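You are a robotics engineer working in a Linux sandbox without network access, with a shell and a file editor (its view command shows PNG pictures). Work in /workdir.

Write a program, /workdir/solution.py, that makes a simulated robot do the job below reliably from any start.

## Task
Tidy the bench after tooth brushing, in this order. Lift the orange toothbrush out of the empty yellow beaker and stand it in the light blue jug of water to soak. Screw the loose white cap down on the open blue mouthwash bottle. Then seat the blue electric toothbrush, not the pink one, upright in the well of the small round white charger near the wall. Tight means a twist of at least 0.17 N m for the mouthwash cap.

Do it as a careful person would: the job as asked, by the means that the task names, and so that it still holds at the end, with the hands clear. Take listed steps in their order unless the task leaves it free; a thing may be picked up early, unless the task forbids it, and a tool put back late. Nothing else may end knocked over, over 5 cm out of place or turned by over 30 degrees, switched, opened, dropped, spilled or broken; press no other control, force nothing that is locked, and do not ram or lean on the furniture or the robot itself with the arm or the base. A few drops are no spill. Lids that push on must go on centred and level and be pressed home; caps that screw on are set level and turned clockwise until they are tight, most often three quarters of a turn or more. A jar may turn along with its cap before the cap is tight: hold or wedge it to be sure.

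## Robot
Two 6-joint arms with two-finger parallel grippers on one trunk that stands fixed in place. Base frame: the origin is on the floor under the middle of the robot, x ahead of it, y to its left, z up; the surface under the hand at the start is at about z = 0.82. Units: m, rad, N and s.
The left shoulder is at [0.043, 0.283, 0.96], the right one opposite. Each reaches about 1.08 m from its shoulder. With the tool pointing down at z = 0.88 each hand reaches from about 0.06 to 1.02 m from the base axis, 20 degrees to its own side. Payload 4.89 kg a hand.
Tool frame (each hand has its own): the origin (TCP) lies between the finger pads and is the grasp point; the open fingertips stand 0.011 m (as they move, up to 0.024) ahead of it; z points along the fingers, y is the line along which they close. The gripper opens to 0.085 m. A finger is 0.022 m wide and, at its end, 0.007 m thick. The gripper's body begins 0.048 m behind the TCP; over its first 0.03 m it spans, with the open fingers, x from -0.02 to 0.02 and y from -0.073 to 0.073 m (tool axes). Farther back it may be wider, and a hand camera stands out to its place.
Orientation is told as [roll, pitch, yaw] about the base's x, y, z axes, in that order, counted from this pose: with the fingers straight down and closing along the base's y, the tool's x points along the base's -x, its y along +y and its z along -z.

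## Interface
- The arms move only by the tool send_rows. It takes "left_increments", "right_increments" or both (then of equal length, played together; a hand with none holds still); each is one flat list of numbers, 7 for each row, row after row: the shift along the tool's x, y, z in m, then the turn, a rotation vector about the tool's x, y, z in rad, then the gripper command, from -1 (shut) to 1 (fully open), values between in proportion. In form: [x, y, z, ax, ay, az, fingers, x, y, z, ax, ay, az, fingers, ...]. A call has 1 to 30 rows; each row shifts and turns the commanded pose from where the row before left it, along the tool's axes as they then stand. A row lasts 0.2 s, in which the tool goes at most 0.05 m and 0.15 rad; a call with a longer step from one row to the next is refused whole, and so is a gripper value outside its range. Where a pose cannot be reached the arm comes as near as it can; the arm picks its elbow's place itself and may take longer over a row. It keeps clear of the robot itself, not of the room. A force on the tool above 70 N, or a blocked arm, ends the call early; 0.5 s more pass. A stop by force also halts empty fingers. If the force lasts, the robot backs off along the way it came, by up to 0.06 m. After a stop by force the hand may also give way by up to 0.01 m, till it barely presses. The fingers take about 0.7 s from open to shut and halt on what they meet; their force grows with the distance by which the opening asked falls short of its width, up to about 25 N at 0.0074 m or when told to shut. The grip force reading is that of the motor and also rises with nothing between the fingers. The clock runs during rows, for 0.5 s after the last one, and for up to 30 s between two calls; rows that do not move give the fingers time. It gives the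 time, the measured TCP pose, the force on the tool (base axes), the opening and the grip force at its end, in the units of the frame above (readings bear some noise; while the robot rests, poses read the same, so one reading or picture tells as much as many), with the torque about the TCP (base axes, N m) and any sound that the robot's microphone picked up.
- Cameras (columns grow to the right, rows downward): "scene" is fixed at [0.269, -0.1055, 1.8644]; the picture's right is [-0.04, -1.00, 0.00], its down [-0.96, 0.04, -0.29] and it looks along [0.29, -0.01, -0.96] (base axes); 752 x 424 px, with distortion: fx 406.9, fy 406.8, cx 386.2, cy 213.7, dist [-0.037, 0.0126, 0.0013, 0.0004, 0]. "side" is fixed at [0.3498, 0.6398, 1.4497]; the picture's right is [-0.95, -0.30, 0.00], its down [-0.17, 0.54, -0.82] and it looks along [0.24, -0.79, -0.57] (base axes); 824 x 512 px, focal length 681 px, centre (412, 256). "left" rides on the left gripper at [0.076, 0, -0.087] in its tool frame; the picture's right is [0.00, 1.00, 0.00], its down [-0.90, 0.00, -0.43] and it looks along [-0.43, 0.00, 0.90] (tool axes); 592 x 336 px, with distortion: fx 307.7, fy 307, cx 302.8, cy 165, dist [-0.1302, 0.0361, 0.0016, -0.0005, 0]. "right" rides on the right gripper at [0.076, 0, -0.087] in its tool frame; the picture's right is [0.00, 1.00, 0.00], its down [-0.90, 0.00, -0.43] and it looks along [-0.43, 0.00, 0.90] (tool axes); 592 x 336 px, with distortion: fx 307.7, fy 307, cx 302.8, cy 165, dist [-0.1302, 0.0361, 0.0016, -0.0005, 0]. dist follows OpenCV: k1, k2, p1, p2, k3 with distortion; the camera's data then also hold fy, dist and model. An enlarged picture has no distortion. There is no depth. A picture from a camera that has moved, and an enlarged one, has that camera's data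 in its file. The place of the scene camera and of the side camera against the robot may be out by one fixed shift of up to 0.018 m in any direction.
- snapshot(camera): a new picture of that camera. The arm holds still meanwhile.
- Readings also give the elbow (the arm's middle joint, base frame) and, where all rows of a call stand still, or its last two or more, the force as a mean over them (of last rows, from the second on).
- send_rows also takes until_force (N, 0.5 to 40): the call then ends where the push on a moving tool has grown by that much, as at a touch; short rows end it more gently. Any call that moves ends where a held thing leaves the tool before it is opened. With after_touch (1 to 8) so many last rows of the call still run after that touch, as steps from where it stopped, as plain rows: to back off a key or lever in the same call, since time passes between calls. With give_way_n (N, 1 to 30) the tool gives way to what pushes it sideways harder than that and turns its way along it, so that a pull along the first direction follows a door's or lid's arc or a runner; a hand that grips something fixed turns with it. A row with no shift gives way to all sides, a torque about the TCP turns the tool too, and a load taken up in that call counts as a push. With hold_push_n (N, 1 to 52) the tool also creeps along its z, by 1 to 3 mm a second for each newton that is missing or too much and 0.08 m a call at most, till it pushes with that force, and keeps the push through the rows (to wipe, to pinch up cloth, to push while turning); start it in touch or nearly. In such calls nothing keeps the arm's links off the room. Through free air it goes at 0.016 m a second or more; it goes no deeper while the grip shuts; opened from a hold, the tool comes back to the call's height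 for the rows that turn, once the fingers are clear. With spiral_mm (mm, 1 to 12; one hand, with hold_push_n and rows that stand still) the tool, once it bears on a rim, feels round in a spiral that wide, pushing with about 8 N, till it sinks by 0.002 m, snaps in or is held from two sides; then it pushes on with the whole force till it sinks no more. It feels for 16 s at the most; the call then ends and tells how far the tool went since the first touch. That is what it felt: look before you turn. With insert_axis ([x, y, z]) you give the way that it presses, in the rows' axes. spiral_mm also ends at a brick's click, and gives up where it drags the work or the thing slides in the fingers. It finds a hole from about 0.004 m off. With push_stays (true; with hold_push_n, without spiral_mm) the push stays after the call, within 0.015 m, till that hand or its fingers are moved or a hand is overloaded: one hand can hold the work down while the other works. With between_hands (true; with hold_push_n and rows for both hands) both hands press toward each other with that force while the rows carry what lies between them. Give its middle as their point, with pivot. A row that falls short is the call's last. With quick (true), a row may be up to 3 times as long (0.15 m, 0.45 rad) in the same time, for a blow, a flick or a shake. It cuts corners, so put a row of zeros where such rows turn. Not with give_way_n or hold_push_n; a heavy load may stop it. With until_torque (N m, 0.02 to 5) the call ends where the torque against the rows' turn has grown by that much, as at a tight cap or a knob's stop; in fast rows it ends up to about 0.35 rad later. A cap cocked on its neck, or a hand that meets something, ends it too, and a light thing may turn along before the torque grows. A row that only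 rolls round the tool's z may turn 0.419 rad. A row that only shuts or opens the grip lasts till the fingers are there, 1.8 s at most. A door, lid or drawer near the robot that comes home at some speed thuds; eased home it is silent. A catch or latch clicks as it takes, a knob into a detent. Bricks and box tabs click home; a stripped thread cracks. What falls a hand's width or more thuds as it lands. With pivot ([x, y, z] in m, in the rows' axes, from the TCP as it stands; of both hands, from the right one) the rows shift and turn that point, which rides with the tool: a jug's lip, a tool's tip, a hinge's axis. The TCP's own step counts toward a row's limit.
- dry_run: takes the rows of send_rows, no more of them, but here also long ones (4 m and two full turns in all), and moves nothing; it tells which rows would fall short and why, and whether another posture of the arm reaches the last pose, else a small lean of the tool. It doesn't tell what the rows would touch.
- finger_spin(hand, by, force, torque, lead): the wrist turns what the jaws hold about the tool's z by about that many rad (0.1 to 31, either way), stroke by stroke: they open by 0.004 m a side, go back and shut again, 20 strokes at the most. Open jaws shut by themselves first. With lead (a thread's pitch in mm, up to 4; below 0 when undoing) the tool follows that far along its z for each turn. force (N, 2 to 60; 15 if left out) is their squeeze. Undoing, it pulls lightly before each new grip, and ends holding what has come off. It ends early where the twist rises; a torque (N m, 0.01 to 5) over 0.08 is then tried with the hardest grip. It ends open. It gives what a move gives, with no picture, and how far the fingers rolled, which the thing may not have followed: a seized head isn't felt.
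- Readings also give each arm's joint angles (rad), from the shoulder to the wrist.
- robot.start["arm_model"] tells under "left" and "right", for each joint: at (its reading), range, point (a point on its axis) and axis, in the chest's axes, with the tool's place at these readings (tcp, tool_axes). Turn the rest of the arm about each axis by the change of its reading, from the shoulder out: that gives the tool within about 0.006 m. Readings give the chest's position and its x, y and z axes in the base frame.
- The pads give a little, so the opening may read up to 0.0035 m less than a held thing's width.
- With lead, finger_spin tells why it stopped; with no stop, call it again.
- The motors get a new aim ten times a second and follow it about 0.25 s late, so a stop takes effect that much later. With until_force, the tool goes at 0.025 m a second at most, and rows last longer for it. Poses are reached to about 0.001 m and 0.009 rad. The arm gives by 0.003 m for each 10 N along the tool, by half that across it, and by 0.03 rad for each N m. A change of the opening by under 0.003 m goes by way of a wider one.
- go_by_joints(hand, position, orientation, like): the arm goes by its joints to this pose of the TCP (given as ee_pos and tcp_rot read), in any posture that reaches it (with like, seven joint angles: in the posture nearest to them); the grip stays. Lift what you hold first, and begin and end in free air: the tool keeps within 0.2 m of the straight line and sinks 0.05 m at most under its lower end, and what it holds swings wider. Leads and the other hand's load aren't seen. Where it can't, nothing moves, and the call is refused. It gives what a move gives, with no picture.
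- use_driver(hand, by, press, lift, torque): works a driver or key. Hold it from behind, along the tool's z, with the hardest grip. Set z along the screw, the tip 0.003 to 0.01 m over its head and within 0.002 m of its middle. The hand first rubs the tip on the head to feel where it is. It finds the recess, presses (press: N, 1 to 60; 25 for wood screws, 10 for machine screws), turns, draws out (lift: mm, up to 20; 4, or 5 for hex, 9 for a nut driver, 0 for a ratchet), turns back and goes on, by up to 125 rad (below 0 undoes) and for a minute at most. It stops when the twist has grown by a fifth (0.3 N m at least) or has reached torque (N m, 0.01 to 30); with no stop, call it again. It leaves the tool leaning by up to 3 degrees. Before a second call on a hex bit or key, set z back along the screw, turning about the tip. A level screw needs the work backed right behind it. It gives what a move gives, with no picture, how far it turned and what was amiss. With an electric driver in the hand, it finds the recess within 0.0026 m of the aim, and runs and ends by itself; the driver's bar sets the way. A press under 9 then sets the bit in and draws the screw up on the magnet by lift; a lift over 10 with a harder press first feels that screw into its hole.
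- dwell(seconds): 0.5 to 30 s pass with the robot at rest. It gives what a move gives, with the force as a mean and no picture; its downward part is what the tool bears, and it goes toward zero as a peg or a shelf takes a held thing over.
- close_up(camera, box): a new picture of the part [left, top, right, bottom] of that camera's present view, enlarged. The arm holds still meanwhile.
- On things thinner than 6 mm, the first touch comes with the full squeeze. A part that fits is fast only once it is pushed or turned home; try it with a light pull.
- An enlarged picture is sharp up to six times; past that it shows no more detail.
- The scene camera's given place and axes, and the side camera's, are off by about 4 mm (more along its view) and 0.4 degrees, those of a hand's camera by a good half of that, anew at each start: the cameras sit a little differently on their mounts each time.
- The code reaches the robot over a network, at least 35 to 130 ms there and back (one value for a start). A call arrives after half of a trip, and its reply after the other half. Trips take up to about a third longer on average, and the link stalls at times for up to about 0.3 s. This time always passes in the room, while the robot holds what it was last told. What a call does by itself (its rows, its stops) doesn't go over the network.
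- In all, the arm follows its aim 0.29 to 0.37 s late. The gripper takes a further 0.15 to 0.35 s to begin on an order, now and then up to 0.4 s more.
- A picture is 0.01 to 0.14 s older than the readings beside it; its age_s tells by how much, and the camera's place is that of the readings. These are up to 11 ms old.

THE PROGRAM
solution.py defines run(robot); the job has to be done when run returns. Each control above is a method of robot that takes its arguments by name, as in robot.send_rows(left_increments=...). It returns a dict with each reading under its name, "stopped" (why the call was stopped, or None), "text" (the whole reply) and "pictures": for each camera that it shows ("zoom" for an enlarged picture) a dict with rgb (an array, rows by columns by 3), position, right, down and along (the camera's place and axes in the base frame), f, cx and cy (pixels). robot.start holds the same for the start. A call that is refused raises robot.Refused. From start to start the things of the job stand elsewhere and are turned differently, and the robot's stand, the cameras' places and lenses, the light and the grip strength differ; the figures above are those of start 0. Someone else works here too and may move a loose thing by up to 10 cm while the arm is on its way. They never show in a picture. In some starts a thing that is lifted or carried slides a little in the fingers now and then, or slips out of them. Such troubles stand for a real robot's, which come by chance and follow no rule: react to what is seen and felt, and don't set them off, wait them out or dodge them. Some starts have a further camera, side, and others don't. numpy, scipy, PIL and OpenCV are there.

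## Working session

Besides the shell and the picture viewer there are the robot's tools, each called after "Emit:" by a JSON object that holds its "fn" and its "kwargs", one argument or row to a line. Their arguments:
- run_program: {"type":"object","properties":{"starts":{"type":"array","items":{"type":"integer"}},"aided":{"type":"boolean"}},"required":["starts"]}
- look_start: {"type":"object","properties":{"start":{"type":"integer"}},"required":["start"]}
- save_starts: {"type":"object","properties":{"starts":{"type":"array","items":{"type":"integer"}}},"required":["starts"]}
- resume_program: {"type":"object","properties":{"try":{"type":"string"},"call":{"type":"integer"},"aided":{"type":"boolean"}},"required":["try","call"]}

Start 0 reads:
t: 0.0
left_ee_pos: [0.5666, 0.2225, 1.1619]
left_tcp_rot: [0.0, 0.0, 0.0]
left_ft_force: [0.2, -0.4, -0.9]
left_torque: [0.01, 0.01, 0.0]
left_width: 0.0851
left_grip_force: 0.0
left_joint angles: [0.122, 0.084, 0.0, 1.436, 1.52, 1.571, 0.122]
left_elbow: [0.0954, 0.4097, 1.3851]
right_ee_pos: [0.5874, -0.262, 1.1577]
right_tcp_rot: [0.0, 0.0, 0.0]
right_ft_force: [0.8, -0.1, -0.3]
right_torque: [-0.03, 0.01, 0.03]
right_width: 0.0852
right_grip_force: 0.1
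right_joint angles: [0.045, 0.099, 0.0, 1.428, 1.527, 1.571, 0.045]
right_elbow: [0.1016, -0.4113, 1.382]
chest position: [-0.0001, 0.0001, 0.9599]
chest axes: [[1.0, -0.0002, 0.0], [0.0002, 1.0, 0.0], [0.0, 0.0, 1.0]]
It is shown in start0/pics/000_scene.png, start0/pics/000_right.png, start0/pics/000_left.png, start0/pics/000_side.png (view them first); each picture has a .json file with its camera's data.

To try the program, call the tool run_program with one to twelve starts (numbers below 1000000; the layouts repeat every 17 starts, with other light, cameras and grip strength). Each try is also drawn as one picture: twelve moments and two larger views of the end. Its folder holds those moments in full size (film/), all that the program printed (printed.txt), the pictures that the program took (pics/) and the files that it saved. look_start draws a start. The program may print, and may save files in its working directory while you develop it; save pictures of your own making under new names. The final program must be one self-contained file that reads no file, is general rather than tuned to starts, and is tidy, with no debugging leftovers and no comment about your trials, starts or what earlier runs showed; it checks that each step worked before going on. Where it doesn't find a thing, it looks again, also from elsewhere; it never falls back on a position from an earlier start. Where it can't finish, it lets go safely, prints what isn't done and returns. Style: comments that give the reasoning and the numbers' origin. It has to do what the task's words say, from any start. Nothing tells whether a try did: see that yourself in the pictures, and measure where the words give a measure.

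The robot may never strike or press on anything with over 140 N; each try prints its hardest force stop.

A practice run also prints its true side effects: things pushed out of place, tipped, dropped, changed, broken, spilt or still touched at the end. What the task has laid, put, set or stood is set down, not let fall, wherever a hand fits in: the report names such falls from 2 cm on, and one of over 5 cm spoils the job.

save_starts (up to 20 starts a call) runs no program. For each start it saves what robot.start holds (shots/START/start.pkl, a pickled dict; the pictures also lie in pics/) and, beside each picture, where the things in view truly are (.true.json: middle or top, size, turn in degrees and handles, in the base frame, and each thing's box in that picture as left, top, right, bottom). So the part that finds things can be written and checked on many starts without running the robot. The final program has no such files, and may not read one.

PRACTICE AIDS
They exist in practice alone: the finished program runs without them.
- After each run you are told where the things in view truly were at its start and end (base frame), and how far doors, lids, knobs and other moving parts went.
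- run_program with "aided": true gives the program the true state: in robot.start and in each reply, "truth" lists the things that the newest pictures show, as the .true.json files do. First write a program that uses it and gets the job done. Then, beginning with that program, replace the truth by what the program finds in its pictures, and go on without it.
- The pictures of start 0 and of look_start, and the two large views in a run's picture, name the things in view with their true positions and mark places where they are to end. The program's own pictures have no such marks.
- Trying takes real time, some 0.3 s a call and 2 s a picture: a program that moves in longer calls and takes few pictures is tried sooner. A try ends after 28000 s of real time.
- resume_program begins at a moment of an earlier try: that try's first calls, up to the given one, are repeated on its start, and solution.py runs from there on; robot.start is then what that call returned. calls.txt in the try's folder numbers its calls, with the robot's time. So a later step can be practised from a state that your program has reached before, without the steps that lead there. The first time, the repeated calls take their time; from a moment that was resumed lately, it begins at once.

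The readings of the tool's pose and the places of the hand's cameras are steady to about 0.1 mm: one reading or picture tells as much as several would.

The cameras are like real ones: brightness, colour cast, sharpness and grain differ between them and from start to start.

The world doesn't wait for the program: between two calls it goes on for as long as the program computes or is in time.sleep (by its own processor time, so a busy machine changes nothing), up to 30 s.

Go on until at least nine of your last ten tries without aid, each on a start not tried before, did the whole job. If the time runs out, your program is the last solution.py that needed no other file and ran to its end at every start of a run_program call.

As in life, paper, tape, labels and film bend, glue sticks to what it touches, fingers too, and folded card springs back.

```bash
cd /workdir; ls -laR . | head -50; nproc; free -g; python3 -c "import sys; print(sys.version)"; pip list 2>/dev/null | head -80
```

```text
.:
total 16
drwxr-xr-x  4 agent agent 4096 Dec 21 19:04 .
drwxr-xr-x 22 root  root  4096 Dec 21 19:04 ..
drwxr-xr-x  2 agent agent 4096 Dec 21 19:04 pics
drwxr-xr-x  3 agent agent 4096 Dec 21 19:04 start0

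./pics:
total 8
drwxr-xr-x 2 agent agent 4096 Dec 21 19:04 .
drwxr-xr-x 4 agent agent 4096 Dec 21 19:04 ..

./start0:
total 12
drwxr-xr-x 3 agent agent 4096 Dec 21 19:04 .
drwxr-xr-x 4 agent agent 4096 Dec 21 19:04 ..
drwxr-xr-x 2 agent agent 4096 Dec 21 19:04 pics

./start0/pics:
total 1624
drwxr-xr-x 2 agent agent   4096 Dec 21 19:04 .
drwxr-xr-x 3 agent agent   4096 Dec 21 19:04 ..
-rw-r--r-- 1 agent agent    272 Jan  1  1970 000_left.json
-rw-r--r-- 1 agent agent 287817 Jan  1  1970 000_left.png
-rw-r--r-- 1 agent agent    272 Jan  1  1970 000_right.json
-rw-r--r-- 1 agent agent 286264 Jan  1  1970 000_right.png
-rw-r--r-- 1 agent agent    276 Jan  1  1970 000_scene.json
-rw-r--r-- 1 agent agent 436251 Jan  1  1970 000_scene.png
-rw-r--r-- 1 agent agent    197 Jan  1  1970 000_side.json
-rw-r--r-- 1 agent agent 619426 Jan  1  1970 000_side.png
2
               total        used        free      shared  buff/cache   available
Mem:               3           0           3           0           0           3
Swap:              0           0           0
3.13.15 (main, Aug  5 2026, 12:25:43) [GCC 15.3.0]
```

View /workdir/start0/pics/000_scene.png

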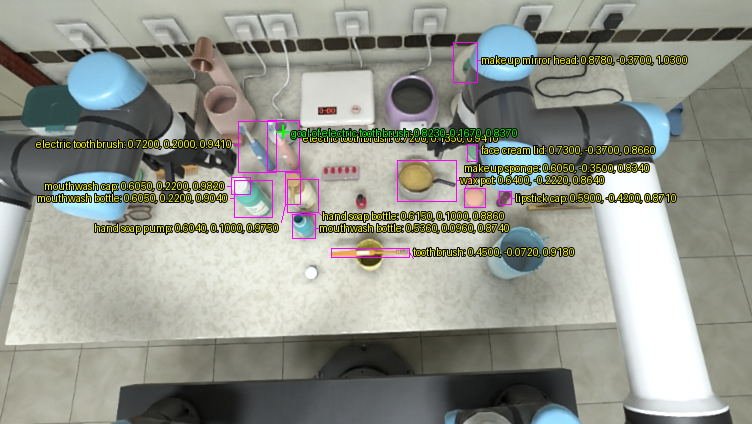

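View /workdir/start0/pics/000_right.png

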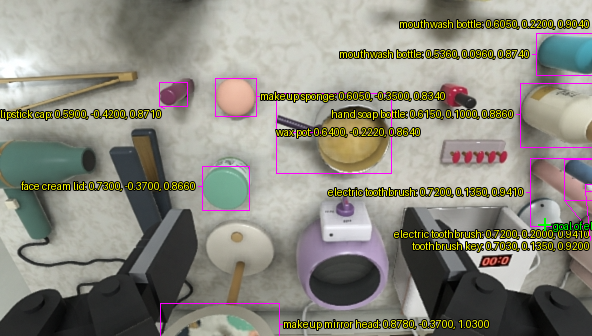

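View /workdir/start0/pics/000_left.png

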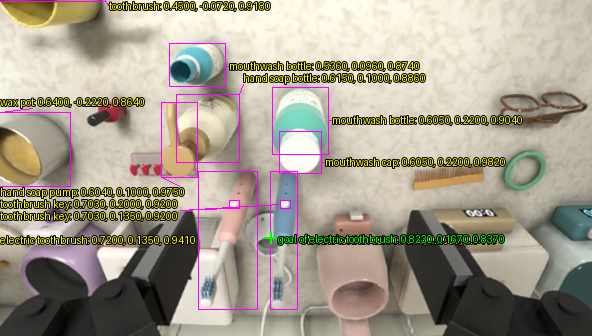

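View /workdir/start0/pics/000_side.png

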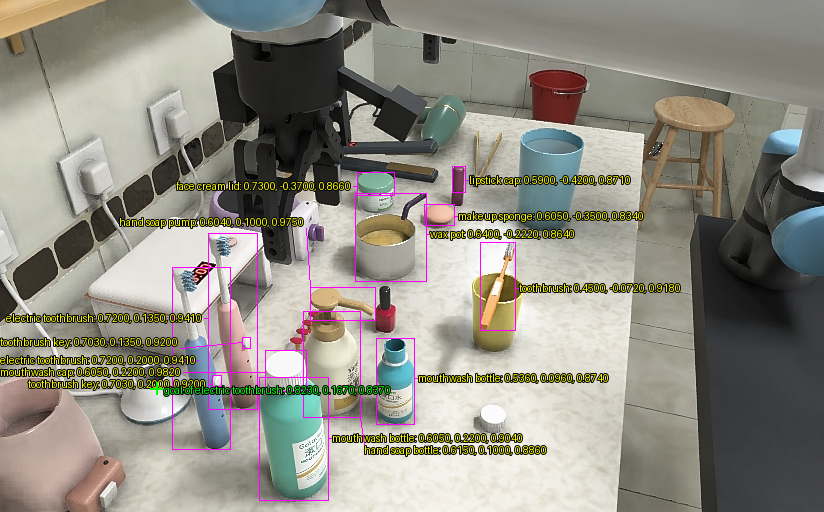

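Emit:
{"fn": "save_starts", "kwargs": {
  "starts": [0,1,2,3,4,5,6,7,8,9,10,11,12,13,14,15,16]
}}

```text
shots/0: start.pkl, pics/000_scene.true.json, pics/000_right.true.json, pics/000_left.true.json, pics/000_side.true.json
shots/1: start.pkl, pics/000_scene.true.json, pics/000_right.true.json, pics/000_left.true.json, pics/000_side.true.json
shots/2: start.pkl, pics/000_scene.true.json, pics/000_right.true.json, pics/000_left.true.json, pics/000_side.true.json
shots/3: start.pkl, pics/000_scene.true.json, pics/000_right.true.json, pics/000_left.true.json, pics/000_side.true.json
shots/4: start.pkl, pics/000_scene.true.json, pics/000_right.true.json, pics/000_left.true.json, pics/000_side.true.json
shots/5: start.pkl, pics/000_scene.true.json, pics/000_right.true.json, pics/000_left.true.json, pics/000_side.true.json
shots/6: start.pkl, pics/000_scene.true.json, pics/000_right.true.json, pics/000_left.true.json, pics/000_side.true.json
shots/7: start.pkl, pics/000_scene.true.json, pics/000_right.true.json, pics/000_left.true.json, pics/000_side.true.json
shots/8: start.pkl, pics/000_scene.true.json, pics/000_right.true.json, pics/000_left.true.json, pics/000_side.true.json
shots/9: start.pkl, pics/000_scene.true.json, pics/000_right.true.json, pics/000_left.true.json, pics/000_side.true.json
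shots/10: start.pkl, pics/000_scene.true.json, pics/000_right.true.json, pics/000_left.true.json, pics/000_side.true.json
shots/11: start.pkl, pics/000_scene.true.json, pics/000_right.true.json, pics/000_left.true.json, pics/000_side.true.json
shots/12: start.pkl, pics/000_scene.true.json, pics/000_right.true.json, pics/000_left.true.json, pics/000_side.true.json
shots/13: start.pkl, pics/000_scene.true.json, pics/000_right.true.json, pics/000_left.true.json, pics/000_side.true.json
shots/14: start.pkl, pics/000_scene.true.json, pics/000_right.true.json, pics/000_left.true.json, pics/000_side.true.json
shots/15: start.pkl, pics/000_scene.true.json, pics/000_right.true.json, pics/000_left.true.json, pics/000_side.true.json
shots/16: start.pkl, pics/000_scene.true.json, pics/000_right.true.json, pics/000_left.true.json, pics/000_side.true.json
```

```bash
cd /workdir; cat start0/pics/*.json; python3 -c "
import numpy, scipy, cv2, PIL; print(numpy.__version__, scipy.__version__, cv2.__version__, PIL.__version__)"; python3 -c "import matplotlib; print(matplotlib.__version__)"
```

```text
{"position": [0.4906, 0.223, 1.249], "right": [-0.0004, 1.0, 0.0003], "down": [0.9026, 0.0002, 0.4305], "along": [0.4305, 0.0004, -0.9026], "f": 307.7, "cx": 302.8, "cy": 165.0, "fy": 307.0, "dist": [-0.1302, 0.0361, 0.0016, -0.0005, 0], "model": "radial", "age_s": 0.048}{"position": [0.5116, -0.2619, 1.2453], "right": [-0.0001, 1.0, 0.0007], "down": [0.9028, -0.0002, 0.43], "along": [0.43, 0.0006, -0.9028], "f": 307.7, "cx": 302.8, "cy": 165.0, "fy": 307.0, "dist": [-0.1302, 0.0361, 0.0016, -0.0005, 0], "model": "radial", "age_s": 0.042}{"position": [0.269, -0.1055, 1.8644], "right": [-0.0374, -0.9993, 0.0], "down": [-0.9569, 0.0358, -0.2881], "along": [0.2879, -0.0108, -0.9576], "f": 406.9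, "cx": 386.2, "cy": 213.7, "fy": 406.8, "dist": [-0.037, 0.0126, 0.0013, 0.0004, 0], "model": "radial", "age_s": 0.066}{"position": [0.3498, 0.6398, 1.4497], "right": [-0.955, -0.2965, 0.0], "down": [-0.1678, 0.5405, -0.8244], "along": [0.2444, -0.7874, -0.566], "f": 680.8, "cx": 412.0, "cy": 256.0, "age_s": 0.053}2.3.5 1.16.1 4.12.0 12.3.0Traceback (most recent call last):
  File "<string>", line 1, in <module>
    import matplotlib; print(matplotlib.__version__)
    ^^^^^^^^^^^^^^^^^
ModuleNotFoundError: No module named 'matplotlib'
```

```bash
cd /workdir; ls -R shots/0 shots/1; cat shots/0/pics/000_scene.true.json; echo; cat shots/0/pics/000_side.true.json; python3 -c "
import pickle
d=pickle.load(open('shots/0/start.pkl','rb'))
for k,v in d.items():
    if k=='pictures':
        for c,p in v.items():
            print(c,{a:(b if a!='rgb' else b.shape) for a,b in p.items()})
    else: print(k,v)
"
```

```text
shots/0:
pics
start.pkl

shots/0/pics:
000_left.json
000_left.png
000_left.true.json
000_right.json
000_right.png
000_right.true.json
000_scene.json
000_scene.png
000_scene.true.json
000_side.json
000_side.png
000_side.true.json

shots/1:
pics
start.pkl

shots/1/pics:
000_left.json
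000_left.png
000_left.true.json
000_right.json
000_right.png
000_right.true.json
000_scene.json
000_scene.png
000_scene.true.json
000_side.json
000_side.png
000_side.true.json
{"time_s": 0.0, "things": [{"name": "toothbrush", "centre": [0.45, -0.072, 0.918], "size": [0.182, 0.013, 0.015], "yaw": -90.0, "tilt": 0, "foot_top_z": [0.91, 0.925], "box": [331, 248, 409, 257]}, {"name": "mouthwash bottle", "centre": [0.536, 0.096, 0.874], "size": [0.044, 0.044, 0.108], "yaw": -167.0, "tilt": 0, "foot_top_z": [0.82, 0.928], "box": [292, 214, 315, 238]}, {"name": "electric toothbrush", "centre": [0.72, 0.2, 0.941], "size": [0.029, 0.029, 0.243], "yaw": -90.0, "tilt": 0, "foot_top_z": [0.82, 1.063], "box": [238, 121, 276, 172]}, {"name": "toothbrush charger well", "top": [0.823, 0.167, 0.834], "size": [0.035, 0.035], "yaw": -73.0}, {"name": "mouthwash cap", "centre": [0.605, 0.22, 0.982], "size": [0.038, 0.038, 0.018], "yaw": -90.0, "tilt": 0, "foot_top_z": [0.973, 0.991], "box": [231, 177, 250, 194]}, {"name": "hand soap pump", "centre": [0.604, 0.1, 0.975], "handles": [[0.615, 0.1, 0.982]], "moves": "slides", "axis": [0.0, 0.0, -1.0], "now": -0.0, "shut_open": [0.0, 0.012], "box": [285, 172, 300, 204]}, {"name": "mouthwash bottle", "centre": [0.605, 0.22, 0.904], "size": [0.06, 0.06, 0.168], "yaw": -90.0, "tilt": 0, "foot_top_z": [0.82, 0.988], "box": [234, 180, 272, 217]}, {"name": "toothbrush key", "centre": [0.703, 0.2, 0.92], "handles": [[0.701, 0.2, 0.92]], "moves": "slides", "axis": [1.0, 0.0, 0.0], "now": -0.0, "shut_open": [0.0, 0.003]}, {"name": "toothbrush key", "centre": [0.703, 0.135, 0.92], "handles": [[0.701, 0.135, 0.92]], "moves": "slides", "axis": [1.0, 0.0, 0.0], "now": -0.0, "shut_open": [0.0, 0.003]}, {"name": "hand soap bottle", "centre": [0.615, 0.1, 0.886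], "size": [0.064, 0.064, 0.132], "yaw": -90.0, "tilt": 0, "foot_top_z": [0.82, 0.952], "box": [287, 179, 318, 212]}, {"name": "lipstick cap", "centre": [0.59, -0.42, 0.871], "size": [0.021, 0.02, 0.042], "yaw": -90.0, "tilt": 0, "foot_top_z": [0.85, 0.892], "box": [499, 191, 511, 204]}, {"name": "wax pot", "centre": [0.64, -0.222, 0.864], "size": [0.152, 0.094, 0.089], "yaw": -110.0, "tilt": 0, "foot_top_z": [0.82, 0.909], "box": [397, 160, 456, 201]}, {"name": "electric toothbrush", "centre": [0.72, 0.135, 0.941], "size": [0.029, 0.029, 0.243], "yaw": -90.0, "tilt": 0, "foot_top_z": [0.82, 1.063], "box": [267, 120, 299, 171]}, {"name": "makeup mirror head", "centre": [0.878, -0.37, 1.03], "handles": [[0.875, -0.45, 1.03]], "moves": "turns", "axis": [0.0, 1.0, 0.0], "pivot": [0.89, -0.37, 1.03], "now": -0.0, "shut_open": [0.0, 35.0], "box": [453, 42, 477, 82]}, {"name": "makeup sponge", "centre": [0.605, -0.35, 0.834], "corners": [[0.631, -0.35, 0.834], [0.605, -0.323, 0.834], [0.579, -0.35, 0.834], [0.605, -0.377, 0.834]], "top_z": 0.848, "box": [464, 188, 485, 207]}, {"name": "face cream lid", "centre": [0.73, -0.37, 0.866], "size": [0.065, 0.062, 0.014], "yaw": -90.0, "tilt": 0, "foot_top_z": [0.859, 0.872], "box": [467, 144, 477, 161]}]}
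{"time_s": 0.0, "things": [{"name": "toothbrush", "centre": [0.45, -0.072, 0.918], "size": [0.182, 0.013, 0.015], "yaw": -90.0, "tilt": 0, "foot_top_z": [0.91, 0.925], "box": [480, 242, 515, 330]}, {"name": "mouthwash bottle", "centre": [0.536, 0.096, 0.874], "size": [0.044, 0.044, 0.108], "yaw": -167.0, "tilt": 0, "foot_top_z": [0.82, 0.928], "box": [376, 338, 414, 424]}, {"name": "electric toothbrush", "centre": [0.72, 0.2, 0.941], "size": [0.029, 0.029, 0.243], "yaw": -90.0, "tilt": 0, "foot_top_z": [0.82, 1.063], "box": [172, 267, 230, 449]}, {"name": "toothbrush charger well", "top": [0.823, 0.167, 0.834], "size": [0.035, 0.035], "yaw": -73.0}, {"name": "mouthwash cap", "centre": [0.605, 0.22, 0.982], "size": [0.038, 0.038, 0.018], "yaw": -90.0, "tilt": 0, "foot_top_z": [0.973, 0.991], "box": [265, 350, 306, 391]}, {"name": "hand soap pump", "centre": [0.604, 0.1, 0.975], "handles": [[0.615, 0.1, 0.982]], "moves": "slides", "axis": [0.0, 0.0, -1.0], "now": -0.0, "shut_open": [0.0, 0.012], "box": [310, 287, 375, 320]}, {"name": "mouthwash bottle", "centre": [0.605, 0.22, 0.904], "size": [0.06, 0.06, 0.168], "yaw": -90.0, "tilt": 0, "foot_top_z": [0.82, 0.988], "box": [259, 377, 328, 500]}, {"name": "toothbrush key", "centre": [0.703, 0.2, 0.92], "handles": [[0.701, 0.2, 0.92]], "moves": "slides", "axis": [1.0, 0.0, 0.0], "now": -0.0, "shut_open": [0.0, 0.003], "box": [212, 375, 221, 386]}, {"name": "toothbrush key", "centre": [0.703, 0.135, 0.92], "handles": [[0.701, 0.135, 0.92]], "moves": "slides", "axis": [1.0, 0.0, 0.0], "now": -0.0, "shut_open": [0.0, 0.003], "box": [242, 337, 250, 348]}, {"name": "hand soap bottle", "centre": [0.615, 0.1, 0.886], "size": [0.064, 0.064, 0.132], "yaw": -90.0, "tilt": 0, "foot_top_z": [0.82, 0.952], "box": [303, 311, 360, 417]}, {"name":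 "lipstick cap", "centre": [0.59, -0.42, 0.871], "size": [0.021, 0.02, 0.042], "yaw": -90.0, "tilt": 0, "foot_top_z": [0.85, 0.892], "box": [452, 166, 465, 192]}, {"name": "wax pot", "centre": [0.64, -0.222, 0.864], "size": [0.152, 0.094, 0.089], "yaw": -110.0, "tilt": 0, "foot_top_z": [0.82, 0.909], "box": [355, 193, 426, 281]}, {"name": "electric toothbrush", "centre": [0.72, 0.135, 0.941], "size": [0.029, 0.029, 0.243], "yaw": -90.0, "tilt": 0, "foot_top_z": [0.82, 1.063], "box": [208, 233, 257, 409]}, {"name": "makeup mirror head", "centre": [0.878, -0.37, 1.03], "handles": [[0.875, -0.45, 1.03]], "moves": "turns", "axis": [0.0, 1.0, 0.0], "pivot": [0.89, -0.37, 1.03], "now": -0.0, "shut_open": [0.0, 35.0]}, {"name": "makeup sponge", "centre": [0.605, -0.35, 0.834], "corners": [[0.631, -0.35, 0.834], [0.605, -0.323, 0.834], [0.579, -0.35, 0.834], [0.605, -0.377, 0.834]], "top_z": 0.848, "box": [424, 204, 454, 225]}, {"name": "face cream lid", "centre": [0.73, -0.37, 0.866], "size": [0.065, 0.062, 0.014], "yaw": -90.0, "tilt": 0, "foot_top_z": [0.859, 0.872], "box": [357, 172, 394, 195]}]}stopped None
text t: 0.0
left_ee_pos: [0.5666, 0.2225, 1.1619]
left_tcp_rot: [0.0, 0.0, 0.0]
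left_ft_force: [0.2, -0.4, -0.9]
left_torque: [0.01, 0.01, 0.0]
left_width: 0.0851
left_grip_force: 0.0
left_joint angles: [0.122, 0.084, 0.0, 1.436, 1.52, 1.571, 0.122]
left_elbow: [0.0954, 0.4097, 1.3851]
right_ee_pos: [0.5874, -0.262, 1.1577]
right_tcp_rot: [0.0, 0.0, 0.0]
right_ft_force: [0.8, -0.1, -0.3]
right_torque: [-0.03, 0.01, 0.03]
right_width: 0.0852
right_grip_force: 0.1
right_joint angles: [0.045, 0.099, 0.0, 1.428, 1.527, 1.571, 0.045]
right_elbow: [0.1016, -0.4113, 1.382]
chest position: [-0.0001, 0.0001, 0.9599]
chest axes: [[1.0, -0.0002, 0.0], [0.0002, 1.0, 0.0], [0.0, 0.0, 1.0]]
t 0.0
left_ee_pos [0.5666, 0.2225, 1.1619]
left_tcp_rot [0.0, 0.0, 0.0]
left_ft_force [0.2, -0.4, -0.9]
left_torque [0.01, 0.01, 0.0]
left_width 0.0851
left_grip_force 0.0
left_joint angles [0.122, 0.084, 0.0, 1.436, 1.52, 1.571, 0.122]
left_elbow [0.0954, 0.4097, 1.3851]
right_ee_pos [0.5874, -0.262, 1.1577]
right_tcp_rot [0.0, 0.0, 0.0]
right_ft_force [0.8, -0.1, -0.3]
right_torque [-0.03, 0.01, 0.03]
right_width 0.0852
right_grip_force 0.1
right_joint angles [0.045, 0.099, 0.0, 1.428, 1.527, 1.571, 0.045]
right_elbow [0.1016, -0.4113, 1.382]
chest position [-0.0001, 0.0001, 0.9599]
chest axes [[1.0, -0.0002, 0.0], [0.0002, 1.0, 0.0], [0.0, 0.0, 1.0]]
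scene {'position': array([ 0.269 , -0.1055,  1.8644]), 'right': array([-0.0374, -0.9993,  0.    ]), 'down': array([-0.9569,  0.0358, -0.2881]), 'along': array([ 0.2879, -0.0108, -0.9576]), 'f': 406.9, 'cx': 386.2, 'cy': 213.7, 'fy': 406.8, 'dist': array([-0.037 ,  0.0126,  0.0013,  0.0004,  0.    ]), 'model': 'radial', 'age_s': 0.066, 'rgb': (424, 752, 3)}
right {'position': array([ 0.5116, -0.2619,  1.2453]), 'right': array([-1.e-04,  1.e+00,  7.e-04]), 'down': array([ 9.028e-01, -2.000e-04,  4.300e-01]), 'along': array([ 4.300e-01,  6.000e-04, -9.028e-01]), 'f': 307.7, 'cx': 302.8, 'cy': 165.0, 'fy': 307.0, 'dist': array([-0.1302,  0.0361,  0.0016, -0.0005,  0.    ]), 'model': 'radial', 'age_s': 0.042, 'rgb': (336, 592, 3)}
left {'position': array([0.4906, 0.223 , 1.249 ]), 'right': array([-4.e-04,  1.e+00,  3.e-04]), 'down': array([9.026e-01, 2.000e-04, 4.305e-01]), 'along': array([ 4.305e-01,  4.000e-04, -9.026e-01]), 'f': 307.7, 'cx': 302.8, 'cy': 165.0, 'fy': 307.0, 'dist': array([-0.1302,  0.0361,  0.0016, -0.0005,  0.    ]), 'model': 'radial', 'age_s': 0.048, 'rgb': (336, 592, 3)}
side {'position': array([0.3498, 0.6398, 1.4497]), 'right': array([-0.955 , -0.2965,  0.    ]), 'down': array([-0.1678,  0.5405, -0.8244]), 'along': array([ 0.2444, -0.7874, -0.566 ]), 'f': 680.8, 'cx': 412.0, 'cy': 256.0, 'age_s': 0.053, 'rgb': (512, 824, 3)}
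arm_model {'left': {'at': [0.12235, 0.08308, 0.0, 1.43588, 1.51931, 1.57045, 0.12235], 'range': [[-2.96706, 2.96706], [-1.65806, 1.95477], [0.0, 0.0], [0.03491, 2.86234], [-1.15192, 4.76475], [-2.96706, 2.96706], [-3.05433, 3.05433]], 'point': [[0.06, 0.42, 0.0], [0.0432, 0.283, 0.0], [0.0432, 0.283, 0.0], [0.0942, 0.4087, 0.4235], [0.4827, 0.3609, 0.4438], [0.4672, 0.2349, 0.4438], [0.5665, 0.2227, 0.3438]], 'axis': [[0.0, 0.0, -1.0], [0.1221, 0.9925, 0.0], [0.0, 0.0, 0.0], [0.1221, 0.9925, 0.0], [-0.1221, -0.9925, 0.0], [0.9925, -0.1221, 0.0003], [-0.0002, 0.0003, 1.0]], 'slides': [False, False, False, False, False, False, False], 'tcp': [0.5665, 0.2226, 0.2018], 'tool_axes': [[-1.0, 0.0, -0.0002], [0.0, 1.0, -0.0003], [0.0002, -0.0003, -1.0]]}, 'right': {'at': [0.0452, 0.09948, 0.0, 1.42803, 1.52769, 1.5708, 0.04555], 'range': [[-2.96706, 2.96706], [-1.65806, 1.95477], [0.0, 0.0], [0.03491, 2.86234], [-1.15192, 4.76475], [-2.96706, 2.96706], [-3.05433, 3.05433]], 'point': [[0.06, -0.42, 0.0], [0.0538, -0.2821, 0.0], [0.0538, -0.2821, 0.0], [0.1019, -0.4111, 0.4229], [0.4931, -0.3934, 0.4398], [0.4874, -0.2665, 0.4398], [0.5873, -0.262, 0.3398]], 'axis': [[0.0, 0.0, 1.0], [-0.0452, 0.999, 0.0], [0.0, 0.0, 0.0], [-0.0452, 0.999, 0.0], [0.0452, -0.999, 0.0], [-0.999, -0.0452, 0.0], [0.0, 0.0, -1.0]], 'slides': [False, False, False, False, False, False, False], 'tcp': [0.5873, -0.262, 0.1978], 'tool_axes': [[-1.0, 0.0002, 0.0], [0.0002, 1.0, 0.0], [0.0, 0.0, -1.0]]}}
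```

```bash
cd /workdir; mkdir -p tools out; cat > tools/summ.py <<'E'
import json,glob,pickle,sys
for s in map(int,sys.argv[1:]):
    d=pickle.load(open(f'shots/{s}/start.pkl','rb'))
    print('==',s,list(d['pictures']),d['left_ee_pos'],d['right_ee_pos'],d['chest position'], {c:(p['rgb'].shape[:2],p['f']) for c,p in d['pictures'].items()}, d['pictures']['scene']['position'], d['pictures'].get('side',{}).get('position'))
    seen=set()
    for f in sorted(glob.glob(f'shots/{s}/pics/*.true.json')):
        for t in json.load(open(f))['things']:
            k=(t['name'],tuple(t.get('centre',t.get('top'))))
            if k in seen: continue
            seen.add(k)
            if any(w in t['name'] for w in ['tooth','mouth','jug','beaker','cap']) and 'key' not in t['name'] and 'lipst' not in t['name']:
                print('  ',t['name'],k[1],t.get('size'),t.get('yaw'),t.get('tilt'),t.get('foot_top_z'))
E
python3 tools/summ.py $(seq 0 16)
```

```text
== 0 ['scene', 'right', 'left', 'side'] [0.5666, 0.2225, 1.1619] [0.5874, -0.262, 1.1577] [-0.0001, 0.0001, 0.9599] {'scene': ((424, 752), 406.9), 'right': ((336, 592), 307.7), 'left': ((336, 592), 307.7), 'side': ((512, 824), 680.8)} [ 0.269  -0.1055  1.8644] [0.3498 0.6398 1.4497]
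   toothbrush (0.45, -0.072, 0.918) [0.182, 0.013, 0.015] -90.0 0 [0.91, 0.925]
   mouthwash bottle (0.536, 0.096, 0.874) [0.044, 0.044, 0.108] -167.0 0 [0.82, 0.928]
   electric toothbrush (0.72, 0.2, 0.941) [0.029, 0.029, 0.243] -90.0 0 [0.82, 1.063]
   toothbrush charger well (0.823, 0.167, 0.834) [0.035, 0.035] -73.0 None None
   mouthwash cap (0.605, 0.22, 0.982) [0.038, 0.038, 0.018] -90.0 0 [0.973, 0.991]
   mouthwash bottle (0.605, 0.22, 0.904) [0.06, 0.06, 0.168] -90.0 0 [0.82, 0.988]
   electric toothbrush (0.72, 0.135, 0.941) [0.029, 0.029, 0.243] -90.0 0 [0.82, 1.063]
== 1 ['scene', 'right', 'left', 'side'] [0.6468, 0.2716, 1.0994] [0.5733, -0.2781, 1.1706] [0.0, 0.0001, 0.96] {'scene': ((424, 752), 383.0), 'right': ((336, 592), 307.7), 'left': ((336, 592), 307.7), 'side': ((512, 824), 514.6)} [ 0.3203 -0.4466  1.8892] [ 0.8277 -0.1424  1.8893]
   toothbrush (0.45, -0.122, 0.918) [0.182, 0.013, 0.015] -90.0 0 [0.91, 0.925]
   mouthwash bottle (0.337, 0.166, 0.874) [0.044, 0.044, 0.108] -31.0 0 [0.82, 0.928]
   electric toothbrush (0.72, 0.15, 0.941) [0.029, 0.029, 0.243] -90.0 0 [0.82, 1.063]
   toothbrush charger well (0.841, 0.112, 0.834) [0.035, 0.035] -84.0 None None
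   mouthwash cap (0.605, 0.17, 0.982) [0.038, 0.038, 0.018] -90.0 0 [0.973, 0.991]
   mouthwash bottle (0.605, 0.17, 0.904) [0.06, 0.06, 0.168] -90.0 0 [0.82, 0.988]
   electric toothbrush (0.72, 0.085, 0.941) [0.029, 0.029, 0.243] -90.0 0 [0.82, 1.063]
== 2 ['scene', 'right', 'left', 'side'] [0.504, 0.3917, 1.1127] [0.5591, -0.0383, 1.0906] [0.0002, -0.0001, 0.9601] {'scene': ((424, 752), 473.2), 'right': ((336, 592), 307.7), 'left': ((336, 592), 307.7), 'side': ((512, 824), 703.4)} [0.3228 0.125  1.9024] [0.9564 0.8598 1.9423]
   toothbrush (0.5, -0.022, 0.918) [0.182, 0.013, 0.015] -90.0 0 [0.91, 0.925]
   mouthwash bottle (0.594, 0.359, 0.874) [0.044, 0.044, 0.108] 55.0 0 [0.82, 0.928]
   electric toothbrush (0.77, 0.25, 0.941) [0.029, 0.029, 0.243] -90.0 0 [0.82, 1.063]
   toothbrush charger well (0.899, 0.222, 0.834) [0.035, 0.035] -71.0 None None
   mouthwash cap (0.655, 0.27, 0.982) [0.038, 0.038, 0.018] -90.0 0 [0.973, 0.991]
   beaker (0.5, -0.02, 0.865) [0.068, 0.065, 0.09] -90.0 0 [0.82, 0.91]
   nail polish cap (0.65, 0.0, 0.858) [0.015, 0.015, 0.06] -90.0 0 [0.828, 0.888]
   water jug (0.382, -0.09, 0.895) [0.136, 0.099, 0.15] 109.0 0 [0.82, 0.97]
   mouthwash bottle (0.655, 0.27, 0.904) [0.06, 0.06, 0.168] -90.0 0 [0.82, 0.988]
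== 3 ['scene', 'right', 'left', 'side'] [0.4872, 0.2769, 1.1254] [0.61, -0.2153, 1.1025] [-0.0001, 0.0001, 0.9599] {'scene': ((424, 752), 552.9), 'right': ((336, 592), 307.7), 'left': ((336, 592), 307.7), 'side': ((512, 824), 703.4)} [ 0.4293 -0.5511  2.2205] [0.1772 1.0201 1.6732]
   toothbrush (0.4, -0.072, 0.918) [0.182, 0.013, 0.015] -90.0 0 [0.91, 0.925]
   mouthwash bottle (0.254, 0.132, 0.874) [0.044, 0.044, 0.108] 116.0 0 [0.82, 0.928]
   electric toothbrush (0.67, 0.2, 0.941) [0.029, 0.029, 0.243] -90.0 0 [0.82, 1.063]
   toothbrush charger well (0.87, 0.169, 0.834) [0.035, 0.035] -85.0 None None
   mouthwash cap (0.555, 0.22, 0.982) [0.038, 0.038, 0.018] -90.0 0 [0.973, 0.991]
   mouthwash bottle (0.555, 0.22, 0.904) [0.06, 0.06, 0.168] -90.0 0 [0.82, 0.988]
   nail polish cap (0.55, -0.05, 0.858) [0.015, 0.015, 0.06] -90.0 0 [0.828, 0.888]
== 4 ['scene', 'right', 'left', 'side'] [0.6086, 0.2868, 1.1159] [0.5913, -0.1386, 1.1114] [-0.0003, -0.0001, 0.9601] {'scene': ((424, 752), 387.1), 'right': ((336, 592), 307.7), 'left': ((336, 592), 307.7), 'side': ((512, 824), 501.5)} [ 0.2448 -0.318   1.9137] [0.9527 0.4358 1.7451]
   toothbrush (0.5, -0.122, 0.918) [0.182, 0.013, 0.015] -90.0 0 [0.91, 0.925]
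   mouthwash bottle (0.511, 0.353, 0.874) [0.044, 0.044, 0.108] -131.0 0 [0.82, 0.928]
   electric toothbrush (0.77, 0.15, 0.941) [0.029, 0.029, 0.243] -90.0 0 [0.82, 1.063]
   toothbrush charger well (0.859, 0.125, 0.834) [0.035, 0.035] -67.0 None None
   mouthwash cap (0.655, 0.17, 0.982) [0.038, 0.038, 0.018] -90.0 0 [0.973, 0.991]
   nail polish cap (0.65, -0.1, 0.858) [0.015, 0.015, 0.06] -90.0 0 [0.828, 0.888]
   mouthwash bottle (0.655, 0.17, 0.904) [0.06, 0.06, 0.168] -90.0 0 [0.82, 0.988]
   beaker (0.5, -0.12, 0.865) [0.068, 0.065, 0.09] -90.0 0 [0.82, 0.91]
== 5 ['scene', 'right', 'left', 'side'] [0.5965, 0.3663, 1.086] [0.532, -0.1767, 1.0844] [0.0, 0.0, 0.9598] {'scene': ((424, 752), 364.8), 'right': ((336, 592), 307.7), 'left': ((336, 592), 307.7), 'side': ((512, 824), 703.4)} [ 0.5835 -0.1514  1.9677] [ 0.968  -0.7662  2.0344]
   toothbrush (0.5, -0.072, 0.918) [0.182, 0.013, 0.015] -90.0 0 [0.91, 0.925]
   mouthwash bottle (0.648, 0.367, 0.874) [0.044, 0.044, 0.108] 0.0 0 [0.82, 0.928]
   electric toothbrush (0.77, 0.2, 0.941) [0.029, 0.029, 0.243] -90.0 0 [0.82, 1.063]
   toothbrush charger well (0.905, 0.176, 0.834) [0.035, 0.035] 143.0 None None
   mouthwash cap (0.655, 0.22, 0.982) [0.038, 0.038, 0.018] -90.0 0 [0.973, 0.991]
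   mouthwash bottle (0.655, 0.22, 0.904) [0.06, 0.06, 0.168] -90.0 0 [0.82, 0.988]
   beaker (0.5, -0.07, 0.865) [0.068, 0.065, 0.09] -90.0 0 [0.82, 0.91]
   nail polish cap (0.65, -0.05, 0.858) [0.015, 0.015, 0.06] -90.0 0 [0.828, 0.888]
   water jug (0.496, -0.413, 0.895) [0.136, 0.099, 0.15] 170.0 0 [0.82, 0.97]
== 6 ['scene', 'right', 'left', 'side'] [0.5571, 0.3301, 1.1216] [0.4612, -0.111, 1.1686] [0.0001, -0.0001, 0.9601] {'scene': ((424, 752), 428.3), 'right': ((336, 592), 307.7), 'left': ((336, 592), 307.7), 'side': ((512, 824), 525.7)} [ 0.6891 -0.1908  2.0397] [ 0.3203 -0.9403  1.5071]
   toothbrush (0.45, -0.072, 0.918) [0.182, 0.013, 0.015] -90.0 0 [0.91, 0.925]
   mouthwash bottle (0.461, 0.37, 0.874) [0.044, 0.044, 0.108] 112.0 0 [0.82, 0.928]
   electric toothbrush (0.72, 0.2, 0.941) [0.029, 0.029, 0.243] -90.0 0 [0.82, 1.063]
   toothbrush charger well (0.976, 0.135, 0.837) [0.035, 0.035] 34.0 None None
   mouthwash cap (0.605, 0.22, 0.982) [0.038, 0.038, 0.018] -90.0 0 [0.973, 0.991]
   mouthwash bottle (0.605, 0.22, 0.904) [0.06, 0.06, 0.168] -90.0 0 [0.82, 0.988]
   beaker (0.45, -0.07, 0.865) [0.068, 0.065, 0.09] -90.0 0 [0.82, 0.91]
   nail polish cap (0.6, -0.05, 0.858) [0.015, 0.015, 0.06] -90.0 0 [0.828, 0.888]
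   electric toothbrush (0.72, 0.135, 0.941) [0.029, 0.029, 0.243] -90.0 0 [0.82, 1.063]
== 7 ['scene', 'right', 'left', 'side'] [0.5112, 0.2302, 1.1798] [0.5327, -0.1742, 1.1568] [0.0001, -0.0001, 0.9601] {'scene': ((424, 752), 437.9), 'right': ((336, 592), 307.7), 'left': ((336, 592), 307.7), 'side': ((512, 824), 510.4)} [ 0.1788 -0.3307  2.2524] [ 0.3198 -0.8391  1.5943]
   toothbrush (0.5, -0.072, 0.918) [0.182, 0.013, 0.015] -90.0 0 [0.91, 0.925]
   mouthwash bottle (0.574, 0.277, 0.874) [0.044, 0.044, 0.108] 30.0 0 [0.82, 0.928]
   electric toothbrush (0.77, 0.2, 0.941) [0.029, 0.029, 0.243] -90.0 0 [0.82, 1.063]
   toothbrush charger well (1.026, 0.136, 0.834) [0.035, 0.035] 101.0 None None
   mouthwash cap (0.655, 0.22, 0.982) [0.038, 0.038, 0.018] -90.0 0 [0.973, 0.991]
   beaker (0.5, -0.07, 0.865) [0.068, 0.065, 0.09] -90.0 0 [0.82, 0.91]
   mouthwash bottle (0.655, 0.22, 0.904) [0.06, 0.06, 0.168] -90.0 0 [0.82, 0.988]
   nail polish cap (0.65, -0.05, 0.858) [0.015, 0.015, 0.06] -90.0 0 [0.828, 0.888]
   mouthwash cap (0.47, 0.08, 0.829) [0.03, 0.03, 0.018] -90.0 0 [0.82, 0.838]
== 8 ['scene', 'right', 'left', 'side'] [0.495, 0.263, 1.1301] [0.4627, -0.1046, 1.1614] [0.0001, 0.0002, 0.96] {'scene': ((424, 752), 500.1), 'right': ((336, 592), 307.7), 'left': ((336, 592), 307.7), 'side': ((512, 824), 517.2)} [ 0.08   -0.3025  2.2263] [ 0.2328 -0.8099  1.5852]
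   toothbrush (0.45, -0.022, 0.918) [0.182, 0.013, 0.015] -90.0 0 [0.91, 0.925]
   mouthwash bottle (0.358, 0.179, 0.874) [0.044, 0.044, 0.108] 93.0 0 [0.82, 0.928]
   electric toothbrush (0.72, 0.25, 0.941) [0.029, 0.029, 0.243] -90.0 0 [0.82, 1.063]
   toothbrush charger well (0.85, 0.227, 0.834) [0.035, 0.035] 176.0 None None
   mouthwash cap (0.605, 0.27, 0.982) [0.038, 0.038, 0.018] -90.0 0 [0.973, 0.991]
   mouthwash bottle (0.605, 0.27, 0.904) [0.06, 0.06, 0.168] -90.0 0 [0.82, 0.988]
   beaker (0.45, -0.02, 0.865) [0.068, 0.065, 0.09] -90.0 0 [0.82, 0.91]
   mouthwash cap (0.42, 0.13, 0.829) [0.03, 0.03, 0.018] -90.0 0 [0.82, 0.838]
   nail polish cap (0.6, 0.0, 0.858) [0.015, 0.015, 0.06] -90.0 0 [0.828, 0.888]
   electric toothbrush (0.72, 0.185, 0.941) [0.029, 0.029, 0.243] -90.0 0 [0.82, 1.063]
== 9 ['scene', 'right', 'left', 'side'] [0.5574, 0.3098, 1.118] [0.4632, -0.1014, 1.156] [-0.0, 0.0, 0.9602] {'scene': ((424, 752), 480.4), 'right': ((336, 592), 307.7), 'left': ((336, 592), 307.7), 'side': ((512, 824), 513.5)} [ 0.7464 -0.2029  1.9589] [ 0.2901 -0.9225  1.468 ]
   toothbrush (0.5, -0.072, 0.918) [0.182, 0.013, 0.015] -90.0 0 [0.91, 0.925]
   jug (0.477, -0.501, 0.824) [0.065, 0.065] -43.0 None None
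   mouthwash bottle (0.46, 0.249, 0.874) [0.044, 0.044, 0.108] 67.0 0 [0.82, 0.928]
   electric toothbrush (0.77, 0.2, 0.941) [0.029, 0.029, 0.243] -90.0 0 [0.82, 1.063]
   toothbrush charger well (0.925, 0.175, 0.834) [0.035, 0.035] -90.0 None None
   mouthwash cap (0.655, 0.22, 0.982) [0.038, 0.038, 0.018] -90.0 0 [0.973, 0.991]
   mouthwash bottle (0.655, 0.22, 0.904) [0.06, 0.06, 0.168] -90.0 0 [0.82, 0.988]
   beaker (0.5, -0.07, 0.865) [0.068, 0.065, 0.09] -90.0 0 [0.82, 0.91]
   nail polish cap (0.65, -0.05, 0.858) [0.015, 0.015, 0.06] -90.0 0 [0.828, 0.888]
   electric toothbrush (0.77, 0.135, 0.941) [0.029, 0.029, 0.243] -90.0 0 [0.82, 1.063]
   mouthwash cap (0.47, 0.08, 0.829) [0.03, 0.03, 0.018] -90.0 0 [0.82, 0.838]
== 10 ['scene', 'right', 'left', 'side'] [0.6151, 0.3633, 1.151] [0.5407, -0.1473, 1.1422] [0.0, -0.0, 0.96] {'scene': ((424, 752), 402.3), 'right': ((336, 592), 307.7), 'left': ((336, 592), 307.7), 'side': ((512, 824), 694.9)} [ 0.1458 -0.195   1.8588] [ 0.0225 -0.6838  1.4964]
   toothbrush (0.45, -0.072, 0.918) [0.182, 0.013, 0.015] -90.0 0 [0.91, 0.925]
   mouthwash bottle (0.35, 0.037, 0.874) [0.044, 0.044, 0.108] 12.0 0 [0.82, 0.928]
   electric toothbrush (0.72, 0.2, 0.941) [0.029, 0.029, 0.243] -90.0 0 [0.82, 1.063]
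   toothbrush charger well (0.812, 0.176, 0.834) [0.035, 0.035] -119.0 None None
   mouthwash cap (0.605, 0.22, 0.982) [0.038, 0.038, 0.018] -90.0 0 [0.973, 0.991]
   nail polish cap (0.6, -0.05, 0.858) [0.015, 0.015, 0.06] -90.0 0 [0.828, 0.888]
   mouthwash bottle (0.605, 0.22, 0.904) [0.06, 0.06, 0.168] -90.0 0 [0.82, 0.988]
   beaker (0.45, -0.07, 0.865) [0.068, 0.065, 0.09] -90.0 0 [0.82, 0.91]
== 11 ['scene', 'right', 'left', 'side'] [0.479, 0.291, 1.1741] [0.4649, -0.0943, 1.1725] [0.0, -0.0001, 0.9599] {'scene': ((424, 752), 365.4), 'right': ((336, 592), 307.7), 'left': ((336, 592), 307.7), 'side': ((512, 824), 703.4)} [ 0.5824 -0.207   1.893 ] [0.368  0.7779 1.4594]
   toothbrush (0.45, -0.072, 0.918) [0.182, 0.013, 0.015] -90.0 0 [0.91, 0.925]
   mouthwash bottle (0.602, 0.3, 0.874) [0.044, 0.044, 0.108] -122.0 0 [0.82, 0.928]
   electric toothbrush (0.72, 0.2, 0.941) [0.029, 0.029, 0.243] -90.0 0 [0.82, 1.063]
   toothbrush charger well (0.875, 0.175, 0.834) [0.035, 0.035] -90.0 None None
   mouthwash cap (0.605, 0.22, 0.982) [0.038, 0.038, 0.018] -90.0 0 [0.973, 0.991]
   beaker (0.45, -0.07, 0.865) [0.068, 0.065, 0.09] -90.0 0 [0.82, 0.91]
   mouthwash bottle (0.605, 0.22, 0.904) [0.06, 0.06, 0.168] -90.0 0 [0.82, 0.988]
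   nail polish cap (0.6, -0.05, 0.858) [0.015, 0.015, 0.06] -90.0 0 [0.828, 0.888]
   water jug (0.437, -0.281, 0.895) [0.136, 0.099, 0.15] 177.0 0 [0.82, 0.97]
   mouthwash cap (0.42, 0.08, 0.829) [0.03, 0.03, 0.018] -90.0 0 [0.82, 0.838]
== 12 ['scene', 'right', 'left', 'side'] [0.4464, 0.339, 1.1534] [0.5584, -0.0451, 1.088] [-0.0, -0.0001, 0.96] {'scene': ((424, 752), 330.1), 'right': ((336, 592), 307.7), 'left': ((336, 592), 307.7), 'side': ((512, 824), 703.4)} [ 0.1782 -0.0278  1.8171] [0.668  0.9673 1.853 ]
   toothbrush (0.45, -0.022, 0.918) [0.182, 0.013, 0.015] -90.0 0 [0.91, 0.925]
   mouthwash bottle (0.382, 0.408, 0.874) [0.044, 0.044, 0.108] 112.0 0 [0.82, 0.928]
   electric toothbrush (0.72, 0.25, 0.941) [0.029, 0.029, 0.243] -90.0 0 [0.82, 1.063]
   toothbrush charger well (0.85, 0.223, 0.834) [0.035, 0.035] -98.0 None None
   nail polish cap (0.6, 0.0, 0.858) [0.015, 0.015, 0.06] -90.0 0 [0.828, 0.888]
   mouthwash cap (0.605, 0.27, 0.982) [0.038, 0.038, 0.018] -90.0 0 [0.973, 0.991]
   beaker (0.45, -0.02, 0.865) [0.068, 0.065, 0.09] -90.0 0 [0.82, 0.91]
   water jug (0.491, -0.21, 0.895) [0.136, 0.099, 0.15] -74.0 0 [0.82, 0.97]
== 13 ['scene', 'right', 'left', 'side'] [0.5678, 0.2991, 1.0968] [0.5489, -0.1133, 1.123] [0.0001, 0.0001, 0.9599] {'scene': ((424, 752), 379.8), 'right': ((336, 592), 307.7), 'left': ((336, 592), 307.7), 'side': ((512, 824), 543.8)} [ 0.2492 -0.1937  1.8727] [ 0.3802 -0.7785  1.5398]
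   toothbrush (0.45, -0.072, 0.918) [0.182, 0.013, 0.015] -90.0 0 [0.91, 0.925]
   mouthwash bottle (0.528, 0.195, 0.874) [0.044, 0.044, 0.108] 159.0 0 [0.82, 0.928]
   electric toothbrush (0.72, 0.2, 0.941) [0.029, 0.029, 0.243] -90.0 0 [0.82, 1.063]
   toothbrush charger well (0.819, 0.171, 0.834) [0.035, 0.035] -163.0 None None
   mouthwash cap (0.605, 0.22, 0.982) [0.038, 0.038, 0.018] -90.0 0 [0.973, 0.991]
   mouthwash bottle (0.605, 0.22, 0.904) [0.06, 0.06, 0.168] -90.0 0 [0.82, 0.988]
   nail polish cap (0.6, -0.05, 0.858) [0.015, 0.015, 0.06] -90.0 0 [0.828, 0.888]
   beaker (0.45, -0.07, 0.865) [0.068, 0.065, 0.09] -90.0 0 [0.82, 0.91]
   electric toothbrush (0.72, 0.135, 0.941) [0.029, 0.029, 0.243] -90.0 0 [0.82, 1.063]
== 14 ['scene', 'right', 'left', 'side'] [0.4925, 0.2676, 1.1368] [0.4655, -0.0918, 1.1608] [0.0, -0.0, 0.9601] {'scene': ((424, 752), 272.3), 'right': ((336, 592), 307.7), 'left': ((336, 592), 307.7), 'side': ((512, 824), 668.2)} [ 0.6547 -0.0293  1.9197] [0.1221 0.6957 1.4462]
   toothbrush (0.5, -0.072, 0.918) [0.182, 0.013, 0.015] -90.0 0 [0.91, 0.925]
   mouthwash bottle (0.363, 0.284, 0.874) [0.044, 0.044, 0.108] -146.0 0 [0.82, 0.928]
   electric toothbrush (0.77, 0.2, 0.941) [0.029, 0.029, 0.243] -90.0 0 [0.82, 1.063]
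   toothbrush charger well (0.925, 0.175, 0.834) [0.035, 0.035] -90.0 None None
   mouthwash cap (0.655, 0.22, 0.982) [0.038, 0.038, 0.018] -90.0 0 [0.973, 0.991]
   mouthwash bottle (0.655, 0.22, 0.904) [0.06, 0.06, 0.168] -90.0 0 [0.82, 0.988]
   beaker (0.5, -0.07, 0.865) [0.068, 0.065, 0.09] -90.0 0 [0.82, 0.91]
   water jug (0.443, -0.28, 0.895) [0.136, 0.099, 0.15] 14.0 0 [0.82, 0.97]
   nail polish cap (0.65, -0.05, 0.858) [0.015, 0.015, 0.06] -90.0 0 [0.828, 0.888]
   mouthwash cap (0.47, 0.08, 0.829) [0.03, 0.03, 0.018] -90.0 0 [0.82, 0.838]
   electric toothbrush (0.77, 0.135, 0.941) [0.029, 0.029, 0.243] -90.0 0 [0.82, 1.063]
== 15 ['scene', 'right', 'left', 'side'] [0.4643, 0.3141, 1.1255] [0.5495, -0.1101, 1.0771] [0.0, 0.0002, 0.96] {'scene': ((424, 752), 525.3), 'right': ((336, 592), 307.7), 'left': ((336, 592), 307.7), 'side': ((512, 824), 703.4)} [ 0.8599 -0.3067  1.9541] [0.632  1.1229 1.7779]
   toothbrush (0.5, -0.072, 0.918) [0.182, 0.013, 0.015] -90.0 0 [0.91, 0.925]
   mouthwash bottle (0.531, 0.423, 0.874) [0.044, 0.044, 0.108] 110.0 0 [0.82, 0.928]
   electric toothbrush (0.77, 0.2, 0.941) [0.029, 0.029, 0.243] -90.0 0 [0.82, 1.063]
   toothbrush charger well (0.909, 0.179, 0.834) [0.035, 0.035] 124.0 None None
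   beaker (0.5, -0.07, 0.865) [0.068, 0.065, 0.09] -90.0 0 [0.82, 0.91]
   nail polish cap (0.65, -0.05, 0.858) [0.015, 0.015, 0.06] -90.0 0 [0.828, 0.888]
   mouthwash cap (0.655, 0.22, 0.982) [0.038, 0.038, 0.018] -90.0 0 [0.973, 0.991]
   mouthwash bottle (0.655, 0.22, 0.904) [0.06, 0.06, 0.168] -90.0 0 [0.82, 0.988]
   mouthwash cap (0.47, 0.08, 0.829) [0.03, 0.03, 0.018] -90.0 0 [0.82, 0.838]
== 16 ['scene', 'right', 'left', 'side'] [0.5048, 0.2439, 1.1493] [0.5222, -0.2036, 1.1126] [0.0, -0.0, 0.9599] {'scene': ((424, 752), 313.5), 'right': ((336, 592), 307.7), 'left': ((336, 592), 307.7), 'side': ((512, 824), 622.4)} [ 0.1942 -0.1707  1.8486] [ 0.9113 -0.5313  1.7056]
   toothbrush (0.5, -0.122, 0.918) [0.182, 0.013, 0.015] -90.0 0 [0.91, 0.925]
   mouthwash bottle (0.603, 0.287, 0.874) [0.044, 0.044, 0.108] 1.0 0 [0.82, 0.928]
   electric toothbrush (0.77, 0.15, 0.941) [0.029, 0.029, 0.243] -90.0 0 [0.82, 1.063]
   toothbrush charger well (0.866, 0.126, 0.834) [0.035, 0.035] -171.0 None None
   mouthwash cap (0.655, 0.17, 0.982) [0.038, 0.038, 0.018] -90.0 0 [0.973, 0.991]
   beaker (0.5, -0.12, 0.865) [0.068, 0.065, 0.09] -90.0 0 [0.82, 0.91]
   nail polish cap (0.65, -0.1, 0.858) [0.015, 0.015, 0.06] -90.0 0 [0.828, 0.888]
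   water jug (0.466, -0.394, 0.895) [0.136, 0.099, 0.15] -56.0 0 [0.82, 0.97]
   mouthwash bottle (0.655, 0.17, 0.904) [0.06, 0.06, 0.168] -90.0 0 [0.82, 0.988]
   mouthwash cap (0.47, 0.03, 0.829) [0.03, 0.03, 0.018] -90.0 0 [0.82, 0.838]
```

```bash
cd /workdir; cat > tools/mont.py <<'E'
import sys,cv2,numpy as np
def mont(files,cols,out,w=None,labels=None):
    ims=[cv2.imread(f) if isinstance(f,str) else f for f in files]
    if w is None: w=ims[0].shape[1]
    ims=[cv2.resize(i,(w,int(i.shape[0]*w/i.shape[1])),interpolation=cv2.INTER_AREA if w<i.shape[1] else cv2.INTER_CUBIC) for i in ims]
    h=max(i.shape[0] for i in ims)
    rows=(len(ims)+cols-1)//cols
    M=np.zeros((rows*h,cols*w,3),np.uint8)
    for k,i in enumerate(ims):
        i=i.copy()
        l=labels[k] if labels else (files[k][-32:] if isinstance(files[k],str) else str(k))
        cv2.putText(i,l,(3,14),0,0.45,(0,0,0),3);cv2.putText(i,l,(3,14),0,0.45,(0,255,255),1)
        M[k//cols*h:k//cols*h+i.shape[0],k%cols*w:k%cols*w+w]=i
    cv2.imwrite(out,M)
if __name__=='__main__':
    mont(sys.argv[4:],int(sys.argv[2]),sys.argv[1],int(sys.argv[3]))
E
python3 tools/mont.py out/a.png 2 752 shots/{0,1,2,3,4,5}/pics/000_scene.png; python3 tools/mont.py out/b.png 2 752 shots/{6,7,8,9,10,11}/pics/000_scene.png;python3 tools/mont.py out/c.png 2 752 shots/{12,13,14,15,16}/pics/000_scene.png
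```

```text
(no output)
```

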